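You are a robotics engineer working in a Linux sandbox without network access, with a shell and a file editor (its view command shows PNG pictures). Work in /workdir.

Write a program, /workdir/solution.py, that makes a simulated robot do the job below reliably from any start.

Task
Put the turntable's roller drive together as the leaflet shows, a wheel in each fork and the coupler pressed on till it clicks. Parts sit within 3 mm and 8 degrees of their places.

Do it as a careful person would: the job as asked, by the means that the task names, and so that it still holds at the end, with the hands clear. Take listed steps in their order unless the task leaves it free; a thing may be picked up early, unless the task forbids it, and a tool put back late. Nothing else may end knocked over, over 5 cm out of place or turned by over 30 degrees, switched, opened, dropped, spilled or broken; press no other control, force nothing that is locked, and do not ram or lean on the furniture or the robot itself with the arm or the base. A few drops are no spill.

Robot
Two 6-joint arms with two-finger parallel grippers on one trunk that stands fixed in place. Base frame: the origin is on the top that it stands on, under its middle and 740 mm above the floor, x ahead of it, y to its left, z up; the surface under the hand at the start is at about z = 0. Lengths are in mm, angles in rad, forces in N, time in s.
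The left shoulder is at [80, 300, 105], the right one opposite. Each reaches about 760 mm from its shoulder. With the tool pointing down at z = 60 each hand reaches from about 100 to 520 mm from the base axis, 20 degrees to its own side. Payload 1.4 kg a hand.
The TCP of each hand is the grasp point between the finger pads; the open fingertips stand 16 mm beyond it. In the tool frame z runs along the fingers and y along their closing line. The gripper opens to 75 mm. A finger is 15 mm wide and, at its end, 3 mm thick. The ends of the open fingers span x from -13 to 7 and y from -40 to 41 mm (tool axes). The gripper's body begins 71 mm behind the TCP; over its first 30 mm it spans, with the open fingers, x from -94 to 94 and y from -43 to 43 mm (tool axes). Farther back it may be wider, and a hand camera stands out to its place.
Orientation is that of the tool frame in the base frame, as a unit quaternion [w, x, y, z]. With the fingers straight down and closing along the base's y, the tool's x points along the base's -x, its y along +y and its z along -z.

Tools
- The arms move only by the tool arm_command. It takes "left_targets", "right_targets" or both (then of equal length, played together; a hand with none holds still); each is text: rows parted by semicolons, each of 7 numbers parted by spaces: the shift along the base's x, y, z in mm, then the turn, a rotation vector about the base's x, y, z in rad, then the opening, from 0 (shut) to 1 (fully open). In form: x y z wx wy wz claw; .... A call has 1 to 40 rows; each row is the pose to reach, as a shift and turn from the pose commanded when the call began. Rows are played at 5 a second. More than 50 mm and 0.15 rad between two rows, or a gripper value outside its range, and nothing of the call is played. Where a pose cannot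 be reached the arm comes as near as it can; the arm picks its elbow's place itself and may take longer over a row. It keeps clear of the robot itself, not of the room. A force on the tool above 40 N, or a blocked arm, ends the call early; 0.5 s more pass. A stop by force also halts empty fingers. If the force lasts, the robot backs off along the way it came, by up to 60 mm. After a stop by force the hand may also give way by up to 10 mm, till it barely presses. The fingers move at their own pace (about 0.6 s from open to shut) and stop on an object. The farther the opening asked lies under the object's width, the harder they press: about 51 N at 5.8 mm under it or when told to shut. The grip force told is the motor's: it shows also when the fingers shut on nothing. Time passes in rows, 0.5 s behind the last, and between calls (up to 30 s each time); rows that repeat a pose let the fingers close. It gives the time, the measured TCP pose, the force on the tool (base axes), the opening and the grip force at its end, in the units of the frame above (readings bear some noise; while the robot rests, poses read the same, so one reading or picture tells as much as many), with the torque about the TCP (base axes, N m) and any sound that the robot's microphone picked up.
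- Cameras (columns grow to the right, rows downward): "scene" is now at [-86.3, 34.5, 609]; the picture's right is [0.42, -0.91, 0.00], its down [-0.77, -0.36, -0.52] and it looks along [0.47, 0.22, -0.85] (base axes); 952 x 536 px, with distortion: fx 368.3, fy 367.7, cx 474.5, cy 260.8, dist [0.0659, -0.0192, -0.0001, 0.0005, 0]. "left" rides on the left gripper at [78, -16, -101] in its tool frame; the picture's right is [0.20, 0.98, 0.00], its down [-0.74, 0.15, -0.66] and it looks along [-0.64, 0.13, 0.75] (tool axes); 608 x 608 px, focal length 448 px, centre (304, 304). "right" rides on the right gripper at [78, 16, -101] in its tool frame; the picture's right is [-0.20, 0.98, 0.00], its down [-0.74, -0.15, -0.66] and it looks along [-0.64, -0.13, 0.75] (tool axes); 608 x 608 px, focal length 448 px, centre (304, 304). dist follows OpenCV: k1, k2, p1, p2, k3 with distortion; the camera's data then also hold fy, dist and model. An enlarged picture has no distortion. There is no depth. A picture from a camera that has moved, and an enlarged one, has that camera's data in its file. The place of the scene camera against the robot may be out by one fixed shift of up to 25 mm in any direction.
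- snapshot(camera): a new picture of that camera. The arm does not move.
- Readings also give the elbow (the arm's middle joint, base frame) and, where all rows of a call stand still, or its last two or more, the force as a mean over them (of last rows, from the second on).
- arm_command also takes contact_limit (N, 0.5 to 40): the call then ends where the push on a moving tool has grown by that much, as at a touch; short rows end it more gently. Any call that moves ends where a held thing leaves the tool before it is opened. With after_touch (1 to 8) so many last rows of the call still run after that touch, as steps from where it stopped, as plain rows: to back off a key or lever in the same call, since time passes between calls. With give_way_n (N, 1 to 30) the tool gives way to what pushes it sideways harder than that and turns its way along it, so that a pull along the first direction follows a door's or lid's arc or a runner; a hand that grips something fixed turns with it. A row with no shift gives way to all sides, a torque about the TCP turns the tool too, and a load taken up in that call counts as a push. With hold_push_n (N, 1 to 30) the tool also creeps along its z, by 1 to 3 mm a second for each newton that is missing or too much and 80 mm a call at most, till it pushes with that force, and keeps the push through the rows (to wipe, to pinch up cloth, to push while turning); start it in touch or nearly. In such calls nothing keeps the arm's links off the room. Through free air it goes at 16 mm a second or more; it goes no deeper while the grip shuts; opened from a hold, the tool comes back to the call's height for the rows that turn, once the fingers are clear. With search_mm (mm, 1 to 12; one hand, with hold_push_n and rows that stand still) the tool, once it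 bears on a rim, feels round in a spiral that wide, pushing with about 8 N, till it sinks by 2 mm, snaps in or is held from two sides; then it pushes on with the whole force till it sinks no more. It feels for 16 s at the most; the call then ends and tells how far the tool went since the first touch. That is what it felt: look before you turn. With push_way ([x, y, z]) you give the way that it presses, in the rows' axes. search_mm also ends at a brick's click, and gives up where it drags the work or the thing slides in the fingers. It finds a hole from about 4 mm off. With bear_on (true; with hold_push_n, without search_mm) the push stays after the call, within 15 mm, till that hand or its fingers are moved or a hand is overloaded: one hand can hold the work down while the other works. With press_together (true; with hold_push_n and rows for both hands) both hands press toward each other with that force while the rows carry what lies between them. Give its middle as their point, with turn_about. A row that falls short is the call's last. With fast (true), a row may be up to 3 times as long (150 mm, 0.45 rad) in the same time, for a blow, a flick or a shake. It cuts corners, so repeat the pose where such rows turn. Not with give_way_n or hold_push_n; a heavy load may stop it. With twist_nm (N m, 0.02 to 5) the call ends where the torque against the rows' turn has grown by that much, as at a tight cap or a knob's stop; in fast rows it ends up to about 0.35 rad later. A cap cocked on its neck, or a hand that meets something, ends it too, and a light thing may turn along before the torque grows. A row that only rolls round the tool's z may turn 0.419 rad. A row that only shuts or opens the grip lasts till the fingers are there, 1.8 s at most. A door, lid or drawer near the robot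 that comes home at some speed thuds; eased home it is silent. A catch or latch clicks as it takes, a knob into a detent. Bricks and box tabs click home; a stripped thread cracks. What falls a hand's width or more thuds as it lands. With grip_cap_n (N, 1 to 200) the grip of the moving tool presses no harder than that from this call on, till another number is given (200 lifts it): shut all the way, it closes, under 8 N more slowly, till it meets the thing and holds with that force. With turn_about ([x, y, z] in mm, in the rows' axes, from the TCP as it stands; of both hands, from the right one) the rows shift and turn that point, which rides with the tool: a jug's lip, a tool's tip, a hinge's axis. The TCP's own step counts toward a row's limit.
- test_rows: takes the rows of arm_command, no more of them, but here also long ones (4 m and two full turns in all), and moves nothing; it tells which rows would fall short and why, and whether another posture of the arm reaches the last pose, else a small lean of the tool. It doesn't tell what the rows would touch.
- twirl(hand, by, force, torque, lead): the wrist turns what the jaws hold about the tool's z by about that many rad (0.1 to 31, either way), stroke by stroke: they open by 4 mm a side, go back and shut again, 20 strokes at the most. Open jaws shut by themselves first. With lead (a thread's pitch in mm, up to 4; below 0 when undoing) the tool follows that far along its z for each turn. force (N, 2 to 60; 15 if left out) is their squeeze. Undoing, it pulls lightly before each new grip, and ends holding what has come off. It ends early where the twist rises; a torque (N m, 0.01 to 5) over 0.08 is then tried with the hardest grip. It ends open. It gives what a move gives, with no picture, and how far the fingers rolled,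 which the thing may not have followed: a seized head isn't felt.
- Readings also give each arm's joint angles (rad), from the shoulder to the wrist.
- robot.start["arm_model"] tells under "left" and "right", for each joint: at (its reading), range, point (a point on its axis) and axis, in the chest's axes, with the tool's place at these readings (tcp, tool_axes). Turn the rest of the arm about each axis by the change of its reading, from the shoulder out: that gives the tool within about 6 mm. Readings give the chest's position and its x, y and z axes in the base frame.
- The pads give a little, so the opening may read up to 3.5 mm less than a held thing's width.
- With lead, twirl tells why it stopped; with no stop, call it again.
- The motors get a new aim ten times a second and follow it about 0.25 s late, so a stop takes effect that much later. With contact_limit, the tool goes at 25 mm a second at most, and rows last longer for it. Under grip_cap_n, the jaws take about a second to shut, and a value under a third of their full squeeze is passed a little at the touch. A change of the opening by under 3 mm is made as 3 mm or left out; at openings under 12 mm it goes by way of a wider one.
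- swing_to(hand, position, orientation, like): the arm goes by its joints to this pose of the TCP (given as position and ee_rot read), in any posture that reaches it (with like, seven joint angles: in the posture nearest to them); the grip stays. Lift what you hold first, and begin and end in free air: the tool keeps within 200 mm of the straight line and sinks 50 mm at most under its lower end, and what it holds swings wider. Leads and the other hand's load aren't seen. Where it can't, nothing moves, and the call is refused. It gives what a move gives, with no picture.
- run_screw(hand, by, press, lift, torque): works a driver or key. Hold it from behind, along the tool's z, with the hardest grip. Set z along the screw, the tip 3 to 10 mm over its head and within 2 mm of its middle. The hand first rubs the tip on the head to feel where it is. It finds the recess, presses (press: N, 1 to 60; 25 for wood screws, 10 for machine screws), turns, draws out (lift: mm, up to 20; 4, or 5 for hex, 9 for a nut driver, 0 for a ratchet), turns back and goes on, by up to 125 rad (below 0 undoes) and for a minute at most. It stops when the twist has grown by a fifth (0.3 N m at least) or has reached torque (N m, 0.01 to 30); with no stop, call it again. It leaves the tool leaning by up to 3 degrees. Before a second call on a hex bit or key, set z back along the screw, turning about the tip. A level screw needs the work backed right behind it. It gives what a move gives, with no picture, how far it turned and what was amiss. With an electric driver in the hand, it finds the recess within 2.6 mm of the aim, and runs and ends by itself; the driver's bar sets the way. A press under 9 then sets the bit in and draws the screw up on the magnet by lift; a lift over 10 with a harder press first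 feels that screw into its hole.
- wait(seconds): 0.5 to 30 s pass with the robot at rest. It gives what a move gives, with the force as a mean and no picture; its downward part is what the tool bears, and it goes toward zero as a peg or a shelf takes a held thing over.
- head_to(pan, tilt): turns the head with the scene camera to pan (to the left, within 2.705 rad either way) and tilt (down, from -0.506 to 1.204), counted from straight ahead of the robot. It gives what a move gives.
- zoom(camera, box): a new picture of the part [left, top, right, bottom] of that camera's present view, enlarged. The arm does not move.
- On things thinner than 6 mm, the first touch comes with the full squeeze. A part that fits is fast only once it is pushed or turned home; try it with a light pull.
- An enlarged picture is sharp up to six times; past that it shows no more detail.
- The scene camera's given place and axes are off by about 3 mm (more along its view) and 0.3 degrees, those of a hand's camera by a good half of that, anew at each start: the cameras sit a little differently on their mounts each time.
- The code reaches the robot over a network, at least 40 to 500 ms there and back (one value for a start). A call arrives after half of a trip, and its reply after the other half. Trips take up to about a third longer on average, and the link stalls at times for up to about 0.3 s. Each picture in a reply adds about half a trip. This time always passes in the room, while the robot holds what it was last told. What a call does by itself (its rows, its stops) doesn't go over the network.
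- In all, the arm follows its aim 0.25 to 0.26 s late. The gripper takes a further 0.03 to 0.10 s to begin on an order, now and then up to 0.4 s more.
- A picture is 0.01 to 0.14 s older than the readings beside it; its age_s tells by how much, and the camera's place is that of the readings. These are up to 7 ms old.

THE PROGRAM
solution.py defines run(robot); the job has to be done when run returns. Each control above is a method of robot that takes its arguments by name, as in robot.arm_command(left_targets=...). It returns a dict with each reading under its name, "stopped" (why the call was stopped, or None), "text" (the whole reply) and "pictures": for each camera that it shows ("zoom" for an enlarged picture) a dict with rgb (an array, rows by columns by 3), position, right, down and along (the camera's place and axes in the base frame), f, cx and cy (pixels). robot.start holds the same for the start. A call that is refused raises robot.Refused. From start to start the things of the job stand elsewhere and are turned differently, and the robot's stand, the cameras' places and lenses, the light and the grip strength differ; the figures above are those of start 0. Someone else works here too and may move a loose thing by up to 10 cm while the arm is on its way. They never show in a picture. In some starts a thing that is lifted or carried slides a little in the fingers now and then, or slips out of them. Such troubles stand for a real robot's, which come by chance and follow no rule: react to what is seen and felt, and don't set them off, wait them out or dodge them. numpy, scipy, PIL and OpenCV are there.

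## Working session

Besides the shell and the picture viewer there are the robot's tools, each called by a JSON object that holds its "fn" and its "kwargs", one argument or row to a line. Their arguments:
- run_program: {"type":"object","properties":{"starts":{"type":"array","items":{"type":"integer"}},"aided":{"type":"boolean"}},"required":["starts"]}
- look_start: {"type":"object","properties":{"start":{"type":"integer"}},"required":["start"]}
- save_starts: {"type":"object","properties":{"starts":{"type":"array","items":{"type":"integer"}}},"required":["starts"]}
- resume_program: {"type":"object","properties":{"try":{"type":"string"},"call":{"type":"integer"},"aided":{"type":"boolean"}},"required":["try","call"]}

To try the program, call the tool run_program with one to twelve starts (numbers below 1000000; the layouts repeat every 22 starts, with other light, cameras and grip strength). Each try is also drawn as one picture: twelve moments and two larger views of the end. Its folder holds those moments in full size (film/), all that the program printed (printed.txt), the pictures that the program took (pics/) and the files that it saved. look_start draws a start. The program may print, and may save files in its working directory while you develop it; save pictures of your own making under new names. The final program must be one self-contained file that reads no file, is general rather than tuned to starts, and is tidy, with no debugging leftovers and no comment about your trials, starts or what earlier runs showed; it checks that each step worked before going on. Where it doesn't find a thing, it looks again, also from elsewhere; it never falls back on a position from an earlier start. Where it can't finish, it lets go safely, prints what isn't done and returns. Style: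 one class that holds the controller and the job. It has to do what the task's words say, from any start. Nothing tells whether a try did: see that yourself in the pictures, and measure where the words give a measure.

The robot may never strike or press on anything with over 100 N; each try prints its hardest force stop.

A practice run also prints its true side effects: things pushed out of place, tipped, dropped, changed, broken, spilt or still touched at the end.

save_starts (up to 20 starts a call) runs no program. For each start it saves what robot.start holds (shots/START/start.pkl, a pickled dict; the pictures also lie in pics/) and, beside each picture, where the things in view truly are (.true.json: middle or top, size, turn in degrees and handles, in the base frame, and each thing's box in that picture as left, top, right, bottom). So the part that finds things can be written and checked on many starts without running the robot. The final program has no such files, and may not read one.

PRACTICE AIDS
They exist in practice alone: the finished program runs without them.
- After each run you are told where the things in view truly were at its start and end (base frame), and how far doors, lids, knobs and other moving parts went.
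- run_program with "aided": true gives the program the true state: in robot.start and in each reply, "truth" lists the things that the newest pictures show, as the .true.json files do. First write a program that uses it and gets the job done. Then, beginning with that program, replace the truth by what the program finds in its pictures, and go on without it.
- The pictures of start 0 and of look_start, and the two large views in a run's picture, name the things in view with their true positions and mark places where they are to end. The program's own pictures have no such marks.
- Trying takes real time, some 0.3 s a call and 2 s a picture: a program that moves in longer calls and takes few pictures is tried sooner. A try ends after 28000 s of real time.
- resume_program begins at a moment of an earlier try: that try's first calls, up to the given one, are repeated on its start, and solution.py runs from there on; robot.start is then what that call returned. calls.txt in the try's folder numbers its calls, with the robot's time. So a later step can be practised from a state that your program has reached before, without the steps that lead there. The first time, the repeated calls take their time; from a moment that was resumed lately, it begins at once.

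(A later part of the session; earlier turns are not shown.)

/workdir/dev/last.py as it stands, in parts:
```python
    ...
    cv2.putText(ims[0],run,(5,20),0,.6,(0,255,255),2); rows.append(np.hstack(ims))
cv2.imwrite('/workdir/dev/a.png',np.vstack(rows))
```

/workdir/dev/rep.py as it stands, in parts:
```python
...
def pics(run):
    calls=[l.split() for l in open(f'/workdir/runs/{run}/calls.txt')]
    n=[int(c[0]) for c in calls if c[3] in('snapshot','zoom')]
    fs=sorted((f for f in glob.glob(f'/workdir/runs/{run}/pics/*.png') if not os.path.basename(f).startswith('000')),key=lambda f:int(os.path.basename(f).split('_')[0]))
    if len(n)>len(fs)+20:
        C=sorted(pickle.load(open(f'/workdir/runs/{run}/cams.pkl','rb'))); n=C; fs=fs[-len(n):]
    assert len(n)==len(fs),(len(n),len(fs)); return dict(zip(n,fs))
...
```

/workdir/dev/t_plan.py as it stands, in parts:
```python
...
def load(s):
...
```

{"fn": "run_program", "kwargs": {
  "starts": [2212,2213,2214,2215,2216,2217,2218,2219,2220,2221,2223,2243],
  "aided": false
}}

```text
start 2212: the program ran to its end; ended at 397 s after 270 calls; force stops 0; side effects: none; picture: runs/037_start2212/film.png
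truly, at the start (base frame, mm): turntable plinth middle [341.0, 291.0, 30.0], turned 95.0 degrees; roller guide middle [232.0, 621.0, 8.0], turned -51.0 degrees; turntable wheel middle [131.0, -41.0, 11.0], turned -161.0 degrees; turntable wheel middle [347.0, 94.0, 11.0], turned 175.0 degrees; turntable wheel middle [118.0, 86.0, 11.0], turned 154.0 degrees; drive coupler middle [340.0, 26.0, 9.0], turned 63.0 degrees; leaflet middle [591.0, 382.0, 133.0], turned -89.0 degrees; wheel rest middle [232.0, 15.0, 4.0], turned -90.0 degrees
truly, at the end (base frame, mm): turntable plinth middle [302.0, 324.0, 30.0], turned 94.0 degrees; roller guide middle [319.0, 326.0, 42.0], turned -85.0 degrees; turntable wheel middle [256.0, 390.0, 45.0], turned 125.0 degrees; turntable wheel middle [382.0, 331.0, 45.0], turned -175.0 degrees; turntable wheel middle [268.0, 252.0, 45.0], turned -115.0 degrees; drive coupler middle [302.0, 324.0, 60.0], turned 33.0 degrees; wheel rest middle [232.0, 15.0, 4.0], turned -90.0 degrees; leaflet middle [591.0, 382.0, 133.0], turned -89.0 degrees

start 2213: the program ran to its end; ended at 395 s after 349 calls; force stops 0; side effects: none; picture: runs/037_start2213/film.png
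truly, at the start (base frame, mm): turntable plinth middle [317.0, 285.0, 30.0], turned -92.0 degrees; roller guide middle [284.0, 572.0, 8.0], turned -165.0 degrees; turntable wheel middle [296.0, 15.0, 11.0], turned 41.0 degrees; turntable wheel middle [184.0, 63.0, 11.0], turned 109.0 degrees; turntable wheel middle [308.0, 59.0, 11.0], turned 177.0 degrees; drive coupler middle [189.0, 131.0, 9.0], turned 87.0 degrees; leaflet middle [575.0, 327.0, 133.0], turned -88.0 degrees; wheel rest middle [232.0, 15.0, 4.0], turned -90.0 degrees
truly, at the end (base frame, mm): turntable plinth middle [307.0, 335.0, 30.0], turned -91.0 degrees; roller guide middle [299.0, 321.0, 42.0], turned 148.0 degrees; turntable wheel middle [387.0, 331.0, 45.0], turned 178.0 degrees; turntable wheel middle [265.0, 266.0, 45.0], turned -122.0 degrees; turntable wheel middle [270.0, 406.0, 45.0], turned -62.0 degrees; drive coupler middle [307.0, 335.0, 60.0], turned 29.0 degrees; wheel rest middle [232.0, 15.0, 4.0], turned -90.0 degrees; leaflet middle [575.0, 327.0, 133.0], turned -88.0 degrees
Trying again, as the wheel is not to be made out in the fingers.
Trying again, as the wheel slipped out of the fingers.

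start 2214: the program ran to its end; ended at 409 s after 301 calls; force stops 0; side effects: none; picture: runs/037_start2214/film.png
truly, at the start (base frame, mm): turntable plinth middle [353.0, 203.0, 30.0], turned -93.0 degrees; roller guide middle [351.0, 455.0, 8.0], turned 12.0 degrees; turntable wheel middle [398.0, 32.0, 11.0], turned -165.0 degrees; turntable wheel middle [182.0, 113.0, 11.0], turned 129.0 degrees; turntable wheel middle [463.0, 20.0, 11.0], turned 170.0 degrees; drive coupler middle [227.0, -208.0, 9.0], turned 142.0 degrees; leaflet middle [602.0, 217.0, 133.0], turned -89.0 degrees; wheel rest middle [232.0, -85.0, 4.0], turned -90.0 degrees
truly, at the end (base frame, mm): turntable plinth middle [378.0, 241.0, 30.0], turned -93.0 degrees; roller guide middle [394.0, 239.0, 42.0], turned -94.0 degrees; turntable wheel middle [458.0, 234.0, 45.0], turned 176.0 degrees; turntable wheel middle [333.0, 174.0, 45.0], turned -124.0 degrees; turntable wheel middle [342.0, 313.0, 45.0], turned 116.0 degrees; drive coupler middle [378.0, 241.0, 60.0], turned 147.0 degrees; wheel rest middle [232.0, -85.0, 4.0], turned -90.0 degrees

start 2215: the program ran to its end; ended at 326 s after 277 calls; force stops 0; side effects: none; picture: runs/037_start2215/film.png
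truly, at the start (base frame, mm): turntable plinth middle [278.0, 327.0, 30.0], turned -88.0 degrees; roller guide middle [343.0, 609.0, 8.0], turned 135.0 degrees; turntable wheel middle [375.0, 165.0, 11.0], turned 157.0 degrees; turntable wheel middle [433.0, 94.0, 11.0], turned -58.0 degrees; turntable wheel middle [133.0, -36.0, 11.0], turned -52.0 degrees; drive coupler middle [171.0, 91.0, 9.0], turned -59.0 degrees; leaflet middle [595.0, 418.0, 133.0], turned -90.0 degrees; wheel rest middle [232.0, 15.0, 4.0], turned -90.0 degrees
truly, at the end (base frame, mm): turntable plinth middle [278.0, 327.0, 30.0], turned -88.0 degrees; roller guide middle [269.0, 341.0, 42.0], turned 32.0 degrees; turntable wheel middle [358.0, 329.0, 45.0], turned -178.0 degrees; turntable wheel middle [241.0, 256.0, 45.0], turned 62.0 degrees; turntable wheel middle [236.0, 395.0, 45.0], turned -58.0 degrees; drive coupler middle [278.0, 327.0, 60.0], turned -88.0 degrees; wheel rest middle [232.0, 15.0, 4.0], turned -90.0 degrees; leaflet middle [595.0, 418.0, 133.0], turned -90.0 degrees
Trying again, as the roller guide is no longer where it was seen.

start 2216: the program ran to its end; ended at 435 s after 409 calls; force stops 0; side effects: none; picture: runs/037_start2216/film.png
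truly, at the start (base frame, mm): turntable plinth middle [302.0, 268.0, 30.0], turned -83.0 degrees; roller guide middle [305.0, 518.0, 8.0], turned -161.0 degrees; turntable wheel middle [330.0, 44.0, 11.0], turned 139.0 degrees; turntable wheel middle [167.0, 101.0, 11.0], turned 62.0 degrees; turntable wheel middle [421.0, -19.0, 11.0], turned -147.0 degrees; drive coupler middle [353.0, -52.0, 9.0], turned 131.0 degrees; leaflet middle [593.0, 285.0, 133.0], turned -92.0 degrees; wheel rest middle [229.0, 14.0, 4.0], turned -109.0 degrees
truly, at the end (base frame, mm): turntable plinth middle [302.0, 268.0, 30.0], turned -83.0 degrees; roller guide middle [317.0, 271.0, 42.0], turned -82.0 degrees; turntable wheel middle [272.0, 194.0, 45.0], turned 68.0 degrees; turntable wheel middle [252.0, 331.0, 45.0], turned 128.0 degrees; turntable wheel middle [380.0, 280.0, 45.0], turned 8.0 degrees; drive coupler middle [302.0, 268.0, 60.0], turned -84.0 degrees; wheel rest middle [229.0, 14.0, 4.0], turned -109.0 degrees; leaflet middle [593.0, 285.0, 133.0], turned -92.0 degrees
Trying again, as the roller guide is not where it was put.
Trying again, as the roller guide is not where it was put.

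start 2217: the program ran to its end; ended at 267 s after 272 calls; force stops 0; side effects: none; picture: runs/037_start2217/film.png
truly, at the start (base frame, mm): turntable plinth middle [341.0, 122.0, 30.0], turned 88.0 degrees; roller guide middle [305.0, 420.0, 8.0], turned 79.0 degrees; turntable wheel middle [148.0, -137.0, 11.0], turned 109.0 degrees; turntable wheel middle [342.0, -150.0, 11.0], turned -173.0 degrees; turntable wheel middle [227.0, -321.0, 11.0], turned 21.0 degrees; drive coupler middle [79.0, -43.0, 9.0], turned 95.0 degrees; wheel rest middle [232.0, -185.0, 4.0], turned -90.0 degrees; leaflet middle [595.0, 122.0, 133.0], turned -87.0 degrees
truly, at the end (base frame, mm): turntable plinth middle [353.0, 176.0, 30.0], turned 88.0 degrees; roller guide middle [346.0, 191.0, 42.0], turned 29.0 degrees; turntable wheel middle [148.0, -137.0, 11.0], turned 109.0 degrees; turntable wheel middle [433.0, 174.0, 45.0], turned 178.0 degrees; turntable wheel middle [227.0, -321.0, 11.0], turned 21.0 degrees; drive coupler middle [79.0, -43.0, 9.0], turned 95.0 degrees; wheel rest middle [232.0, -185.0, 4.0], turned -90.0 degrees
Trying again, as the wheel is no longer where it was seen.
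Trying again, as the wheel is no longer where it was seen.
Trying again, as the wheel is no longer where it was seen.
Trying again, as the wheel is no longer where it was seen.
Trying again, as the wheel is no longer where it was seen.
Trying again, as the wheel is no longer where it was seen.
Trying again, as the wheel is no longer where it was seen.
Trying again, as the wheel is no longer where it was seen.
Not done: the wheel 2 is not in its place.
Not done: the wheel 3 is not in its place.
Not done: the coupler 1 is not in its place.

start 2218: the program ran to its end; ended at 338 s after 293 calls; force stops 0; side effects: none; picture: runs/037_start2218/film.png
truly, at the start (base frame, mm): turntable plinth middle [263.0, 278.0, 30.0], turned -106.0 degrees; roller guide middle [161.0, 532.0, 8.0], turned -80.0 degrees; turntable wheel middle [354.0, 19.0, 11.0], turned 38.0 degrees; turntable wheel middle [36.0, 95.0, 11.0], turned 64.0 degrees; turntable wheel middle [326.0, 100.0, 11.0], turned 100.0 degrees; drive coupler middle [103.0, 55.0, 9.0], turned 110.0 degrees; leaflet middle [532.0, 319.0, 133.0], turned -86.0 degrees; wheel rest middle [182.0, -35.0, 4.0], turned -90.0 degrees
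truly, at the end (base frame, mm): turntable plinth middle [263.0, 278.0, 30.0], turned -106.0 degrees; roller guide middle [279.0, 273.0, 42.0], turned -107.0 degrees; turntable wheel middle [340.0, 254.0, 45.0], turned -17.0 degrees; turntable wheel middle [246.0, 355.0, 45.0], turned 103.0 degrees; turntable wheel middle [205.0, 224.0, 45.0], turned -137.0 degrees; drive coupler middle [263.0, 278.0, 60.0], turned 134.0 degrees; wheel rest middle [182.0, -35.0, 4.0], turned -90.0 degrees; leaflet middle [532.0, 319.0, 133.0], turned -86.0 degrees

start 2219: the program ran to its end; ended at 330 s after 267 calls; force stops 0; side effects: none; picture: runs/037_start2219/film.png
truly, at the start (base frame, mm): turntable plinth middle [267.0, 170.0, 30.0], turned -90.0 degrees; roller guide middle [311.0, 432.0, 8.0], turned 58.0 degrees; turntable wheel middle [272.0, 6.0, 11.0], turned 67.0 degrees; turntable wheel middle [89.0, -146.0, 11.0], turned -39.0 degrees; turntable wheel middle [131.0, -16.0, 11.0], turned -164.0 degrees; drive coupler middle [322.0, -57.0, 9.0], turned -118.0 degrees; leaflet middle [548.0, 212.0, 133.0], turned -89.0 degrees; wheel rest middle [182.0, -135.0, 4.0], turned -90.0 degrees
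truly, at the end (base frame, mm): turntable plinth middle [267.0, 170.0, 30.0], turned -90.0 degrees; roller guide middle [258.0, 185.0, 42.0], turned 32.0 degrees; turntable wheel middle [229.0, 100.0, 45.0], turned 62.0 degrees; turntable wheel middle [347.0, 172.0, 45.0], turned 2.0 degrees; turntable wheel middle [224.0, 239.0, 45.0], turned 122.0 degrees; drive coupler middle [267.0, 170.0, 60.0], turned -90.0 degrees; wheel rest middle [182.0, -135.0, 4.0], turned -90.0 degrees; leaflet middle [548.0, 212.0, 133.0], turned -89.0 degrees

start 2220: the program ran to its end; ended at 380 s after 279 calls; force stops 0; side effects: none; picture: runs/037_start2220/film.png
truly, at the start (base frame, mm): turntable plinth middle [235.0, 281.0, 30.0], turned -90.0 degrees; roller guide middle [150.0, 552.0, 8.0], turned 133.0 degrees; turntable wheel middle [99.0, -81.0, 11.0], turned -2.0 degrees; turntable wheel middle [150.0, 81.0, 11.0], turned -67.0 degrees; turntable wheel middle [175.0, -147.0, 11.0], turned 16.0 degrees; drive coupler middle [311.0, -29.0, 9.0], turned -119.0 degrees; leaflet middle [514.0, 302.0, 133.0], turned -98.0 degrees; wheel rest middle [232.0, -85.0, 4.0], turned -90.0 degrees
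truly, at the end (base frame, mm): turntable plinth middle [235.0, 281.0, 30.0], turned -90.0 degrees; roller guide middle [227.0, 295.0, 42.0], turned 30.0 degrees; turntable wheel middle [195.0, 350.0, 45.0], turned -60.0 degrees; turntable wheel middle [195.0, 212.0, 45.0], turned -120.0 degrees; turntable wheel middle [316.0, 281.0, 45.0], turned 0.0 degrees; drive coupler middle [235.0, 281.0, 60.0], turned 29.0 degrees; wheel rest middle [232.0, -85.0, 4.0], turned -90.0 degrees; leaflet middle [514.0, 302.0, 133.0], turned -98.0 degrees

start 2221: the program ran to its end; ended at 865 s after 798 calls; force stops 0; side effects: none; picture: runs/037_start2221/film.png
truly, at the start (base frame, mm): turntable plinth middle [289.0, 331.0, 30.0], turned 92.0 degrees; roller guide middle [310.0, 643.0, 8.0], turned 97.0 degrees; turntable wheel middle [163.0, -15.0, 11.0], turned -128.0 degrees; turntable wheel middle [52.0, 158.0, 11.0], turned -38.0 degrees; turntable wheel middle [310.0, 166.0, 11.0], turned -76.0 degrees; drive coupler middle [136.0, 114.0, 9.0], turned 156.0 degrees; leaflet middle [554.0, 338.0, 133.0], turned -97.0 degrees; wheel rest middle [232.0, 15.0, 4.0], turned -90.0 degrees
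truly, at the end (base frame, mm): turntable plinth middle [289.0, 331.0, 30.0], turned 92.0 degrees; roller guide middle [281.0, 316.0, 42.0], turned 152.0 degrees; turntable wheel middle [369.0, 334.0, 45.0], turned 2.0 degrees; turntable wheel middle [246.0, 399.0, 45.0], turned -58.0 degrees; turntable wheel middle [251.0, 259.0, 45.0], turned 63.0 degrees; drive coupler middle [289.0, 331.0, 60.0], turned 152.0 degrees; wheel rest middle [232.0, 15.0, 4.0], turned -90.0 degrees; leaflet middle [554.0, 338.0, 133.0], turned -97.0 degrees
Trying again, as no loose roller guide is to be seen.
Trying again, as no loose roller guide is to be seen.
Trying again, as the left arm has no clear posture for its next step.

start 2223: the program ran to its end; ended at 441 s after 396 calls; force stops 0; side effects: none; picture: runs/037_start2223/film.png
truly, at the start (base frame, mm): turntable plinth middle [323.0, 360.0, 30.0], turned -80.0 degrees; roller guide middle [353.0, 619.0, 8.0], turned 25.0 degrees; turntable wheel middle [308.0, 21.0, 11.0], turned 44.0 degrees; turntable wheel middle [206.0, 163.0, 11.0], turned -41.0 degrees; drive coupler middle [394.0, 78.0, 9.0], turned 179.0 degrees; wheel rest middle [232.0, 15.0, 4.0], turned -90.0 degrees
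truly, at the end (base frame, mm): turntable plinth middle [323.0, 360.0, 30.0], turned -80.0 degrees; roller guide middle [339.0, 363.0, 42.0], turned -81.0 degrees; turntable wheel middle [402.0, 372.0, 45.0], turned -171.0 degrees; turntable wheel middle [294.0, 285.0, 45.0], turned -111.0 degrees; turntable wheel middle [272.0, 423.0, 45.0], turned -51.0 degrees; drive coupler middle [323.0, 360.0, 60.0], turned 160.0 degrees; wheel rest middle [232.0, 15.0, 4.0], turned -90.0 degrees; leaflet middle [589.0, 344.0, 133.0], turned -89.0 degrees
Trying again, as the roller guide is no longer where it was seen.
Trying again, as something is in the way of the left hand.

start 2243: the program ran to its end; ended at 403 s after 367 calls; force stops 0; side effects: none; picture: runs/037_start2243/film.png
truly, at the start (base frame, mm): turntable plinth middle [289.0, 331.0, 30.0], turned 92.0 degrees; roller guide middle [310.0, 643.0, 8.0], turned 97.0 degrees; turntable wheel middle [163.0, -15.0, 11.0], turned -128.0 degrees; turntable wheel middle [52.0, 158.0, 11.0], turned -38.0 degrees; turntable wheel middle [310.0, 166.0, 11.0], turned -76.0 degrees; drive coupler middle [136.0, 114.0, 9.0], turned 156.0 degrees; leaflet middle [554.0, 338.0, 133.0], turned -97.0 degrees; wheel rest middle [232.0, 15.0, 4.0], turned -90.0 degrees
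truly, at the end (base frame, mm): turntable plinth middle [289.0, 331.0, 30.0], turned 92.0 degrees; roller guide middle [281.0, 316.0, 42.0], turned 152.0 degrees; turntable wheel middle [370.0, 335.0, 45.0], turned 2.0 degrees; turntable wheel middle [246.0, 399.0, 45.0], turned -58.0 degrees; turntable wheel middle [251.0, 260.0, 45.0], turned 63.0 degrees; drive coupler middle [289.0, 331.0, 60.0], turned 152.0 degrees; wheel rest middle [232.0, 15.0, 4.0], turned -90.0 degrees; leaflet middle [554.0, 338.0, 133.0], turned -97.0 degrees
Trying again, as the left arm has no clear posture for its next step.
```

```bash
cd /workdir && ls runs/037_start2217/pics | grep png | tr '\n' ' ' | sed 's/.png//g'; cat > dev/pics.py <<'E'
import sys,glob,os,cv2,numpy as np
# usage: pics.py RUN from to [cols] [size]
run,a,b=sys.argv[1],int(sys.argv[2]),int(sys.argv[3]); cols=int(sys.argv[4]) if len(sys.argv)>4 else 6; S=int(sys.argv[5]) if len(sys.argv)>5 else 260
fs=[f for f in sorted(glob.glob(f'/workdir/runs/{run}/pics/*.png'),key=lambda f:int(os.path.basename(f).split('_')[0])) if a<=int(os.path.basename(f).split('_')[0])<=b]
ims=[]
for f in fs:
    im=cv2.imread(f)
    if im.shape[1]>im.shape[0] and 'zoom' in f: im=im[:,(im.shape[1]-im.shape[0])//2:][:,:im.shape[0]]
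    im=cv2.resize(im,(S,S),interpolation=cv2.INTER_AREA); cv2.putText(im,os.path.basename(f)[:-4],(5,18),0,.55,(0,255,255),2); ims.append(im)
while len(ims)%cols: ims.append(ims[0]*0)
cv2.imwrite('/workdir/dev/a.png',np.vstack([np.hstack(ims[i:i+cols]) for i in range(0,len(ims),cols)]))
E
python dev/pics.py 037_start2217 135 200
```

```text
000_left 000_right 000_scene 009_scene 013_left 014_zoom 015_left 019_scene 020_zoom 021_zoom 022_zoom 023_zoom 026_scene 027_zoom 028_zoom 033_left 034_zoom 035_zoom 038_zoom 041_zoom 043_zoom 046_zoom 050_left 051_zoom 053_left 054_zoom 059_left 060_zoom 069_left 070_zoom 072_scene 073_zoom 074_zoom 075_zoom 080_left 081_zoom 084_left 085_zoom 090_left 091_zoom 094_zoom 096_zoom 101_zoom 104_zoom 108_left 109_zoom 113_left 114_zoom 119_left 120_zoom 124_left 125_zoom 129_left 130_zoom 135_left 136_zoom 141_left 142_zoom 150_left 151_zoom 153_scene 154_zoom 158_left 159_zoom 160_zoom 161_zoom 162_zoom 163_zoom 164_zoom 166_zoom 167_left 168_zoom 169_zoom 170_zoom 171_zoom 172_zoom 174_scene 175_zoom 179_left 180_zoom 181_zoom 182_zoom 183_zoom 184_zoom 185_left 187_zoom 188_zoom 189_zoom 190_zoom 192_scene 193_zoom 197_left 198_zoom 199_zoom 200_zoom 201_zoom 202_zoom 203_left 204_zoom 205_zoom 206_zoom 207_zoom 209_zoom 211_scene 212_zoom 216_left 217_zoom 218_zoom 219_zoom 220_zoom 221_zoom 222_zoom 223_zoom 225_left 226_zoom 227_zoom 228_zoom 229_zoom 230_zoom 235_left 236_zoom 237_zoom 238_zoom 240_left 241_zoom 242_zoom 243_zoom 244_zoom 245_zoom 246_zoom 248_scene 249_zoom 253_left 254_zoom 255_zoom 256_zoom 257_zoom 258_zoom 260_left 261_zoom 262_zoom 263_zoom 264_zoom 266_scene 267_zoom 271_left 272_zoom 273_zoom 274_zoom 275_zoom 276_zoom 277_left 278_zoom 279_zoom 280_zoom 281_zoom 283_scene 284_zoom 288_left 289_zoom 290_zoom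 291_zoom 292_zoom 
```

View /workdir/dev/a.png

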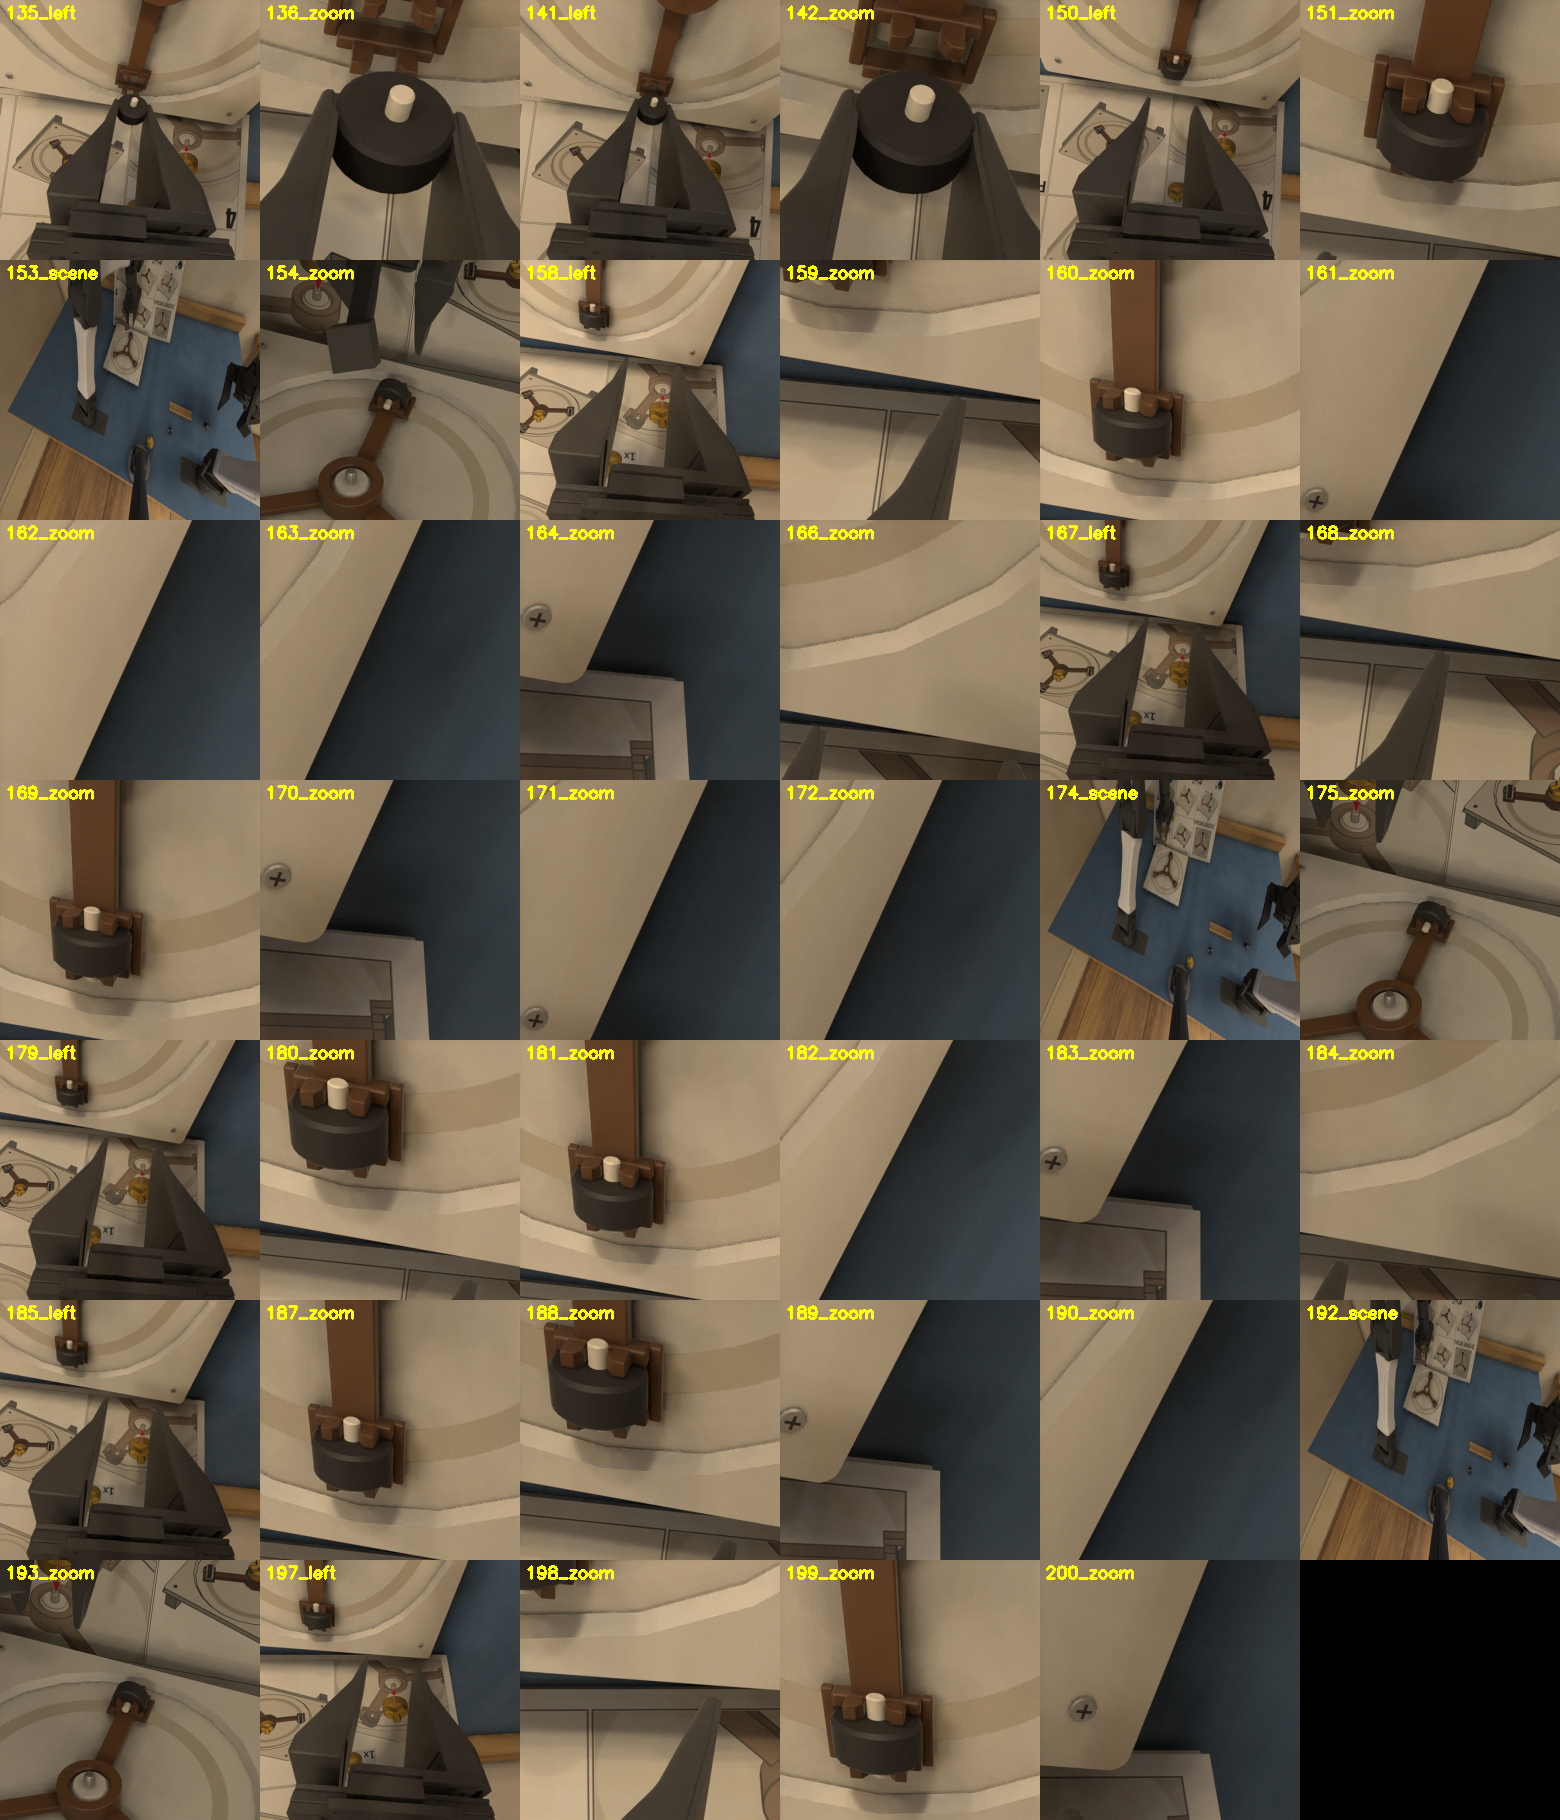

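```bash
cd /workdir && python - <<'E'
import cv2,numpy as np,json
r='/workdir/runs/037_start2217/pics/'
a,b=cv2.imread(r+'009_scene.png'),cv2.imread(r+'019_scene.png')
for n in ('009','019'): print(n,{k:v for k,v in json.load(open(r+n+'_scene.json')).items() if k in('position','along')})
cv2.imwrite('/workdir/dev/a.png',np.hstack([a[50:400,200:700],b[50:400,200:700],cv2.resize(cv2.imread(r+'015_left.png'),(350,350))]))
E
cat dev/rep.py; cat dev/env; ls runs/037_start2221/pics | grep png | tr '\n' ' ' | sed 's/.png//g; s/_zoom/z/g; s/_scene/S/g; s/_left/L/g' | head -c 1800
```

```text
009 {'position': [-84.6, 23.2, 606.7], 'along': [0.4757, 0.1468, -0.8673]}
019 {'position': [-84.6, 23.2, 606.7], 'along': [0.4757, 0.1468, -0.8673]}
import sys,glob,json,pickle,os; sys.path.insert(0,'/workdir/dev')
from job import *
import job as J
np.set_printoptions(precision=2,suppress=True,linewidth=200)
def pics(run):
    calls=[l.split() for l in open(f'/workdir/runs/{run}/calls.txt')]
    n=[int(c[0]) for c in calls if c[3] in('snapshot','zoom')]
    fs=sorted((f for f in glob.glob(f'/workdir/runs/{run}/pics/*.png') if not os.path.basename(f).startswith('000')),key=lambda f:int(os.path.basename(f).split('_')[0]))
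    if len(n)>len(fs)+20:
        C=sorted(pickle.load(open(f'/workdir/runs/{run}/cams.pkl','rb'))); n=C; fs=fs[-len(n):]
    assert len(n)==len(fs),(len(n),len(fs)); return dict(zip(n,fs))
def pic(f):
    p=json.load(open(f[:-4]+'.json')); p['rgb']=cv2.imread(f)[...,::-1].copy(); return p
def pz(T): return '%s h%.1f t%s' % (T[:3, 3], heading(T), np.degrees(T[:2, 2]))
class Run:
    def __init__(s,run): s.P=pics(run); s.C=pickle.load(open(f'/workdir/runs/{run}/cams.pkl','rb')); s.run=run
    def side(s,c):
        b=os.path.basename(s.P[c])
        if 'zoom' in b: return s.side(max(k for k in s.P if k<c and 'zoom' not in s.P[k]))
        return [k for k in('left','right','scene') if k in b][0]
    def view(s,c):
        C=s.C[c]; v=make_view(pic(s.P[c]),C['camera'],C['white']); side=s.side(c)
        if side!='scene':
            tool,w,_=C['arms'][side]; v=without(v,[block((-40,40),(19,40),(50,))],v.camera,0); v=without(v,fingers(w),tool)
        return v
def show(v,kind=None,pose=None,tag=''):
    im=np.ascontiguousarray(np.clip((v.rgb[...,::-1]/255.)**.7*290,0,255).astype('uint8')); im[v.hidden>0]=im[v.hidden>0]*.8+(40,0,0)
    if kind is not None:
        for tone,pts,_ in outline(v,kind,pose,3):
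            for u in project(v,carry(pose,pts)): cv2.circle(im,tuple(np.int32(u*16)),10,(0,255,0),-1,cv2.LINE_AA,4)
    cv2.putText(im,tag,(5,20),0,.6,(0,255,255),2); return im
000L 000_right 000S 009S 012L 013z 014L 019S 020z 021z 022z 023z 026S 027z 028z 029z 030z 033S 034z 035z 036z 037z 042L 043z 044z 045z 046z 049S 050z 051z 052z 053z 057L 058z 059z 060z 062S 063z 064z 065z 066z 067L 068z 069z 071z 076S 077z 078z 079z 080z 083S 084z 085z 086z 089S 090z 091z 092z 096L 097z 098z 099z 101S 102z 103z 104z 105z 109L 110z 111z 112z 114S 115z 116z 117z 118z 122L 123z 124z 125z 130S 131z 132z 133z 135S 136z 137z 138z 140S 141z 142z 146L 147z 148z 150S 151z 152z 153z 154z 200L 203S 204z 205z 206z 207z 212L 213z 214z 215z 220S 221z 222z 223z 224z 226S 227z 228z 230S 231z 232z 233z 234L 235z 236z 237z 242S 243z 244z 245z 246z 248S 249z 250z 252S 253z 254z 255z 260L 261z 262z 264S 265z 266z 267z 268z 269L 270z 271z 273S 274z 275z 276z 277z 311L 312z 313z 317S 318z 319z 320z 321z 323S 324z 325z 326z 328S 329z 330z 331z 332L 333z 334z 336S 337z 338z 339z 340z 343L 345S 346z 347z 348z 349z 353L 354z 355z 356z 361S 362z 363z 364z 365z 367S 368z 369z 370z 372S 373z 374z 375z 376z 379L 380z 381z 382z 384S 385z 386z 387z 390L 391z 392z 393z 395S 396z 397z 398z 399z 402L 406S 407z 408z 409z 410z 412S 413z 414z 415z 417S 418z 419z 420z 421z 465L 466z 467z 474L 475z 478z 480z 484z 487z 492L 493z 495L 496z 498L 499z 506L 507z 509S 510z 511z 512z 516L 517z 520z 522z 526z 529z 533L 534z 536L 537z 541L 542z 545L 546z 549L 550z 553L 554z 562L 563z 565S 566z 567z 568z 611L 613S 614z 615z 616z 619_right 620z 624_right 625z 628z 630z 634z 637z 639S 641S 650L 651z 652z 653z 654z 655z 657S 658z 659z 660z 664L 665z 668z 670z 674z 677z 681L 682z 685L 686z 689L 690z 694L 695z 698L 699z 702L 703z 710L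 711z 713S 714z 715z 716z 720L 721z 724z 726z 730z 733z 736L 737z 739L 740z 744L 745z 753L 754z 756S 757z 761L 762z 765z 767z 771z 774z 778L 779z 781L 782z 786L 787z 790L 791z 
```

View /workdir/dev/a.png

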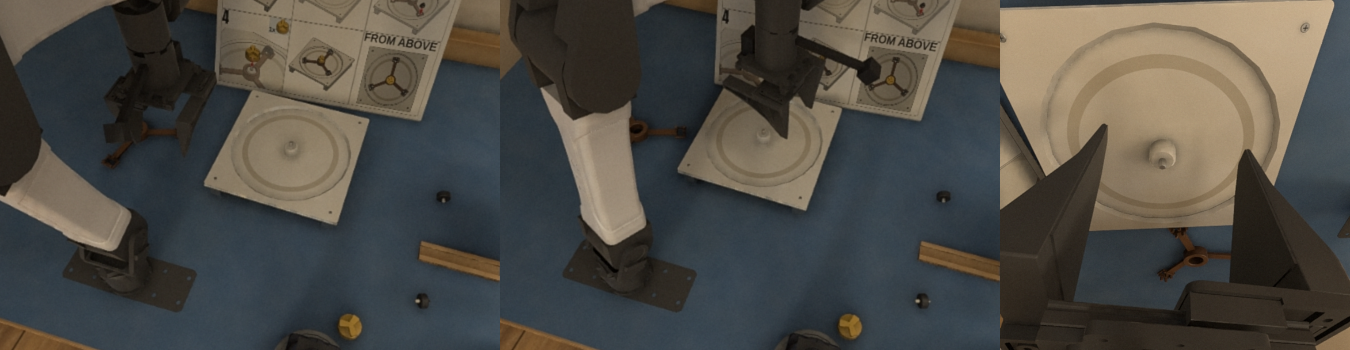

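```bash
cd /workdir && python dev/pics.py 037_start2221 9 71 7 230
```

```text
(no output)
```

View /workdir/dev/a.png

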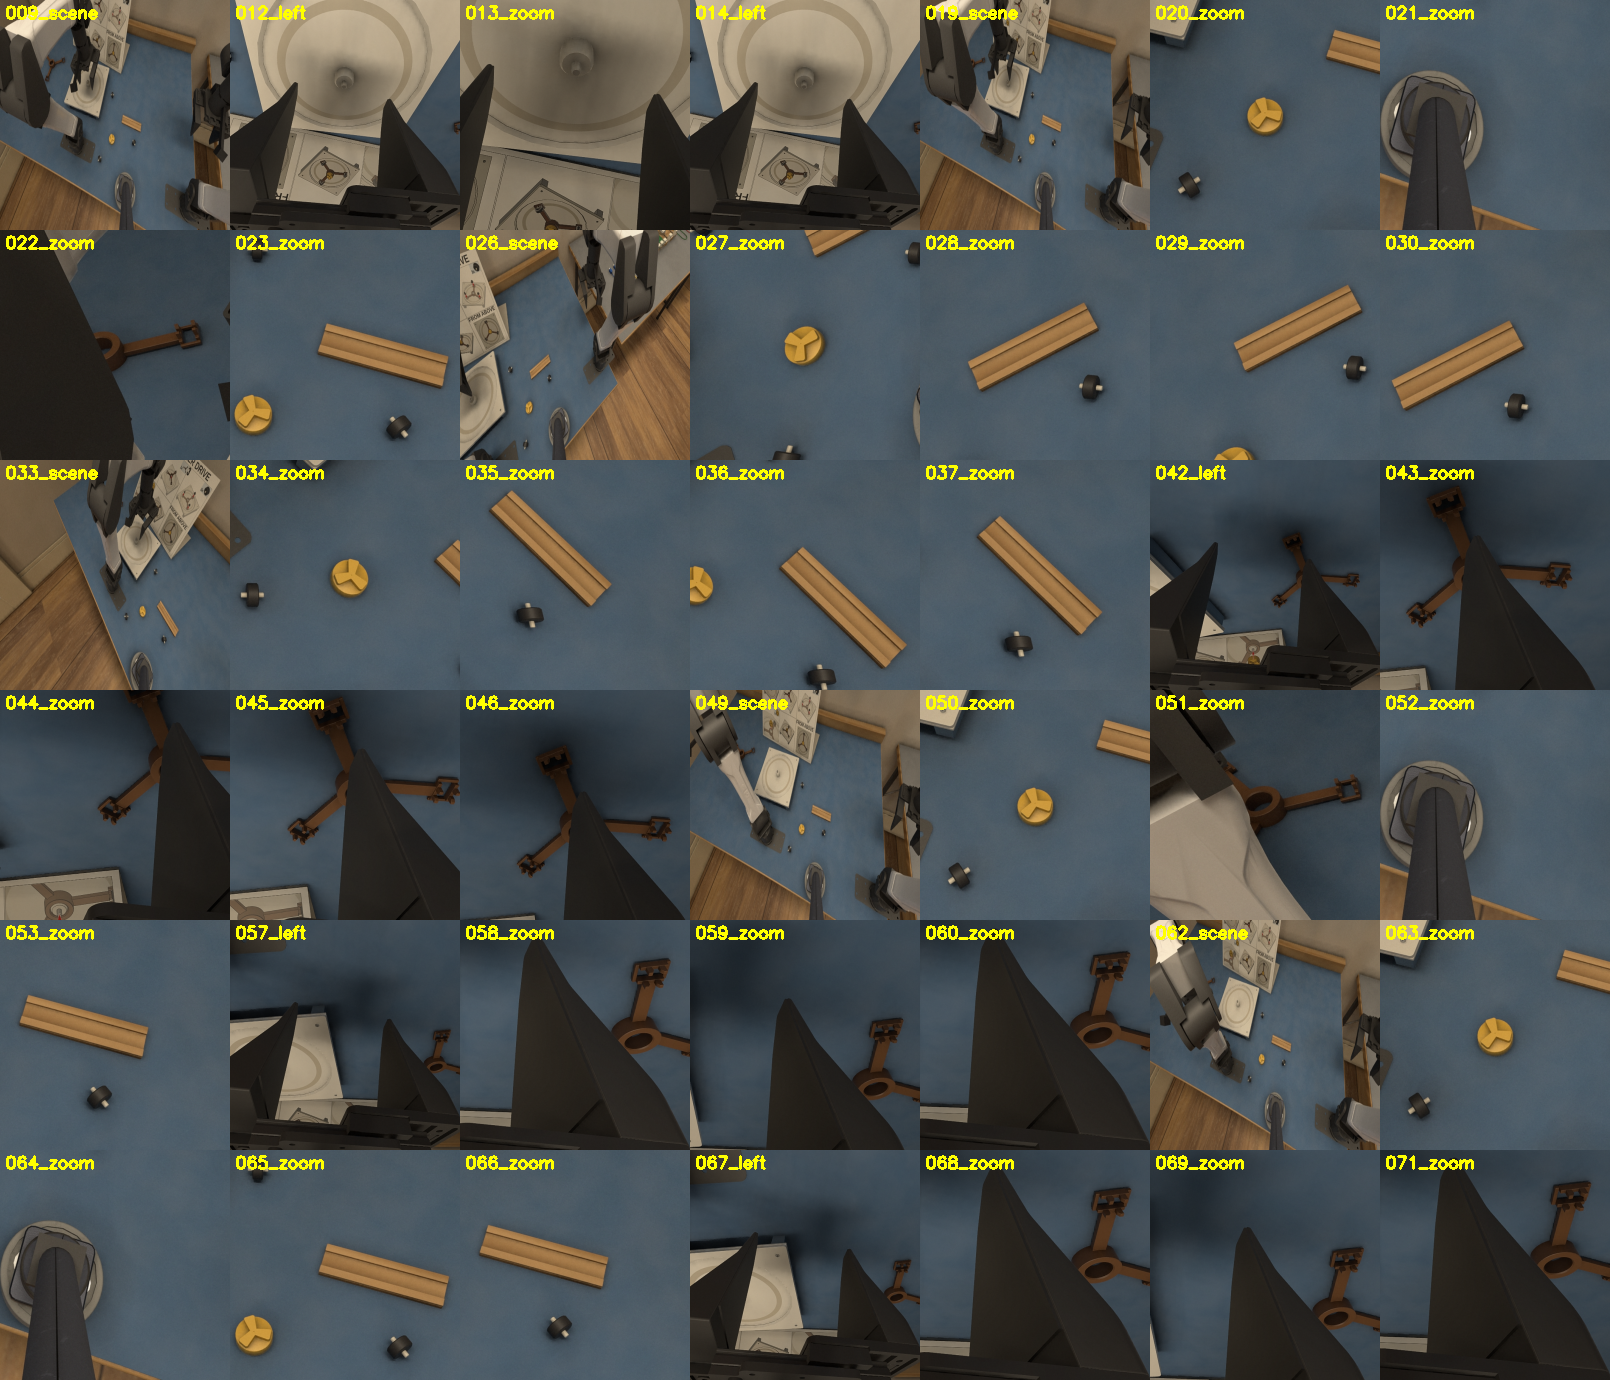

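```bash
cd /workdir && for d in runs/03[4-7]_*; do echo -n "$(basename $d | sed 's/.*start//'):$(grep -c head_to $d/calls.txt) "; done; echo; ls runs/037_start2216/pics | grep png | tr '\n' ' ' | sed 's/.png//g; s/_zoom/z/g; s/_scene/S/g; s/_left/L/g' | head -c 1500
```

```text
154:6 155:22 156:13 157:8 158:14 159:11 160:6 161:7 162:8 163:9 164:15 165:8 166:10 167:8 168:12 169:9 170:9 171:10 172:11 173:6 174:8 175:12 182:6 186:16 2200:14 2201:15 2202:17 2203:8 2204:12 2205:11 2206:6 2207:8 2208:7 2209:9 2210:18 2211:11 2212:9 2213:8 2214:10 2215:11 2216:16 2217:11 2218:11 2219:6 2220:8 2221:45 2223:14 2243:12 
000L 000_right 000S 009S 012L 013z 014L 019S 020z 021z 022z 023z 026S 027z 028z 029z 032S 033z 034z 035z 040L 041z 045L 046z 050z 052z 057z 060z 065L 066z 068L 069z 071L 072z 082L 083z 085S 086z 087z 088z 094L 095z 098z 101z 103z 106z 110L 111z 113L 114z 118L 119z 128L 129z 131S 132z 133z 134z 138L 139z 143z 145z 149z 153z 157L 158z 160S 162S 173L 174z 176S 177z 178z 179z 184L 185z 188z 190z 192z 195z 199L 200z 202S 204S 214L 215z 217S 218z 219z 220z 224L 225z 228z 230z 235z 238z 241L 242z 244L 245z 250L 251z 254L 255z 263L 264z 266S 267z 268z 269z 270z 271z 272z 274S 275z 276z 277z 278z 279z 280z 282S 283z 284z 285z 286z 287z 288z 324L 325z 330L 331z 334z 336z 340z 343z 348L 349z 351L 352z 356L 357z 360L 361z 369L 370z 372S 373z 377L 378z 381z 383z 387z 390z 394L 395z 397L 398z 402L 403z 406L 407z 411L 412z 429L 430z 433L 434z 437L 438z 
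```

```bash
cd /workdir && python - <<'E'
import cv2,numpy as np
def row(run,names):
    return np.hstack([cv2.putText(cv2.resize(cv2.imread(f'/workdir/runs/{run}/pics/{n}.png'),(400,400)),n,(5,20),0,.6,(0,255,255),2) for n in names])
r='037_start2216'
cv2.imwrite('/workdir/dev/a.png',np.vstack([row(r,['128_left','157_left','158_zoom','173_left']),row(r,['199_left','200_zoom','241_left','242_zoom'])]))
E
```

```text
(no output)
```

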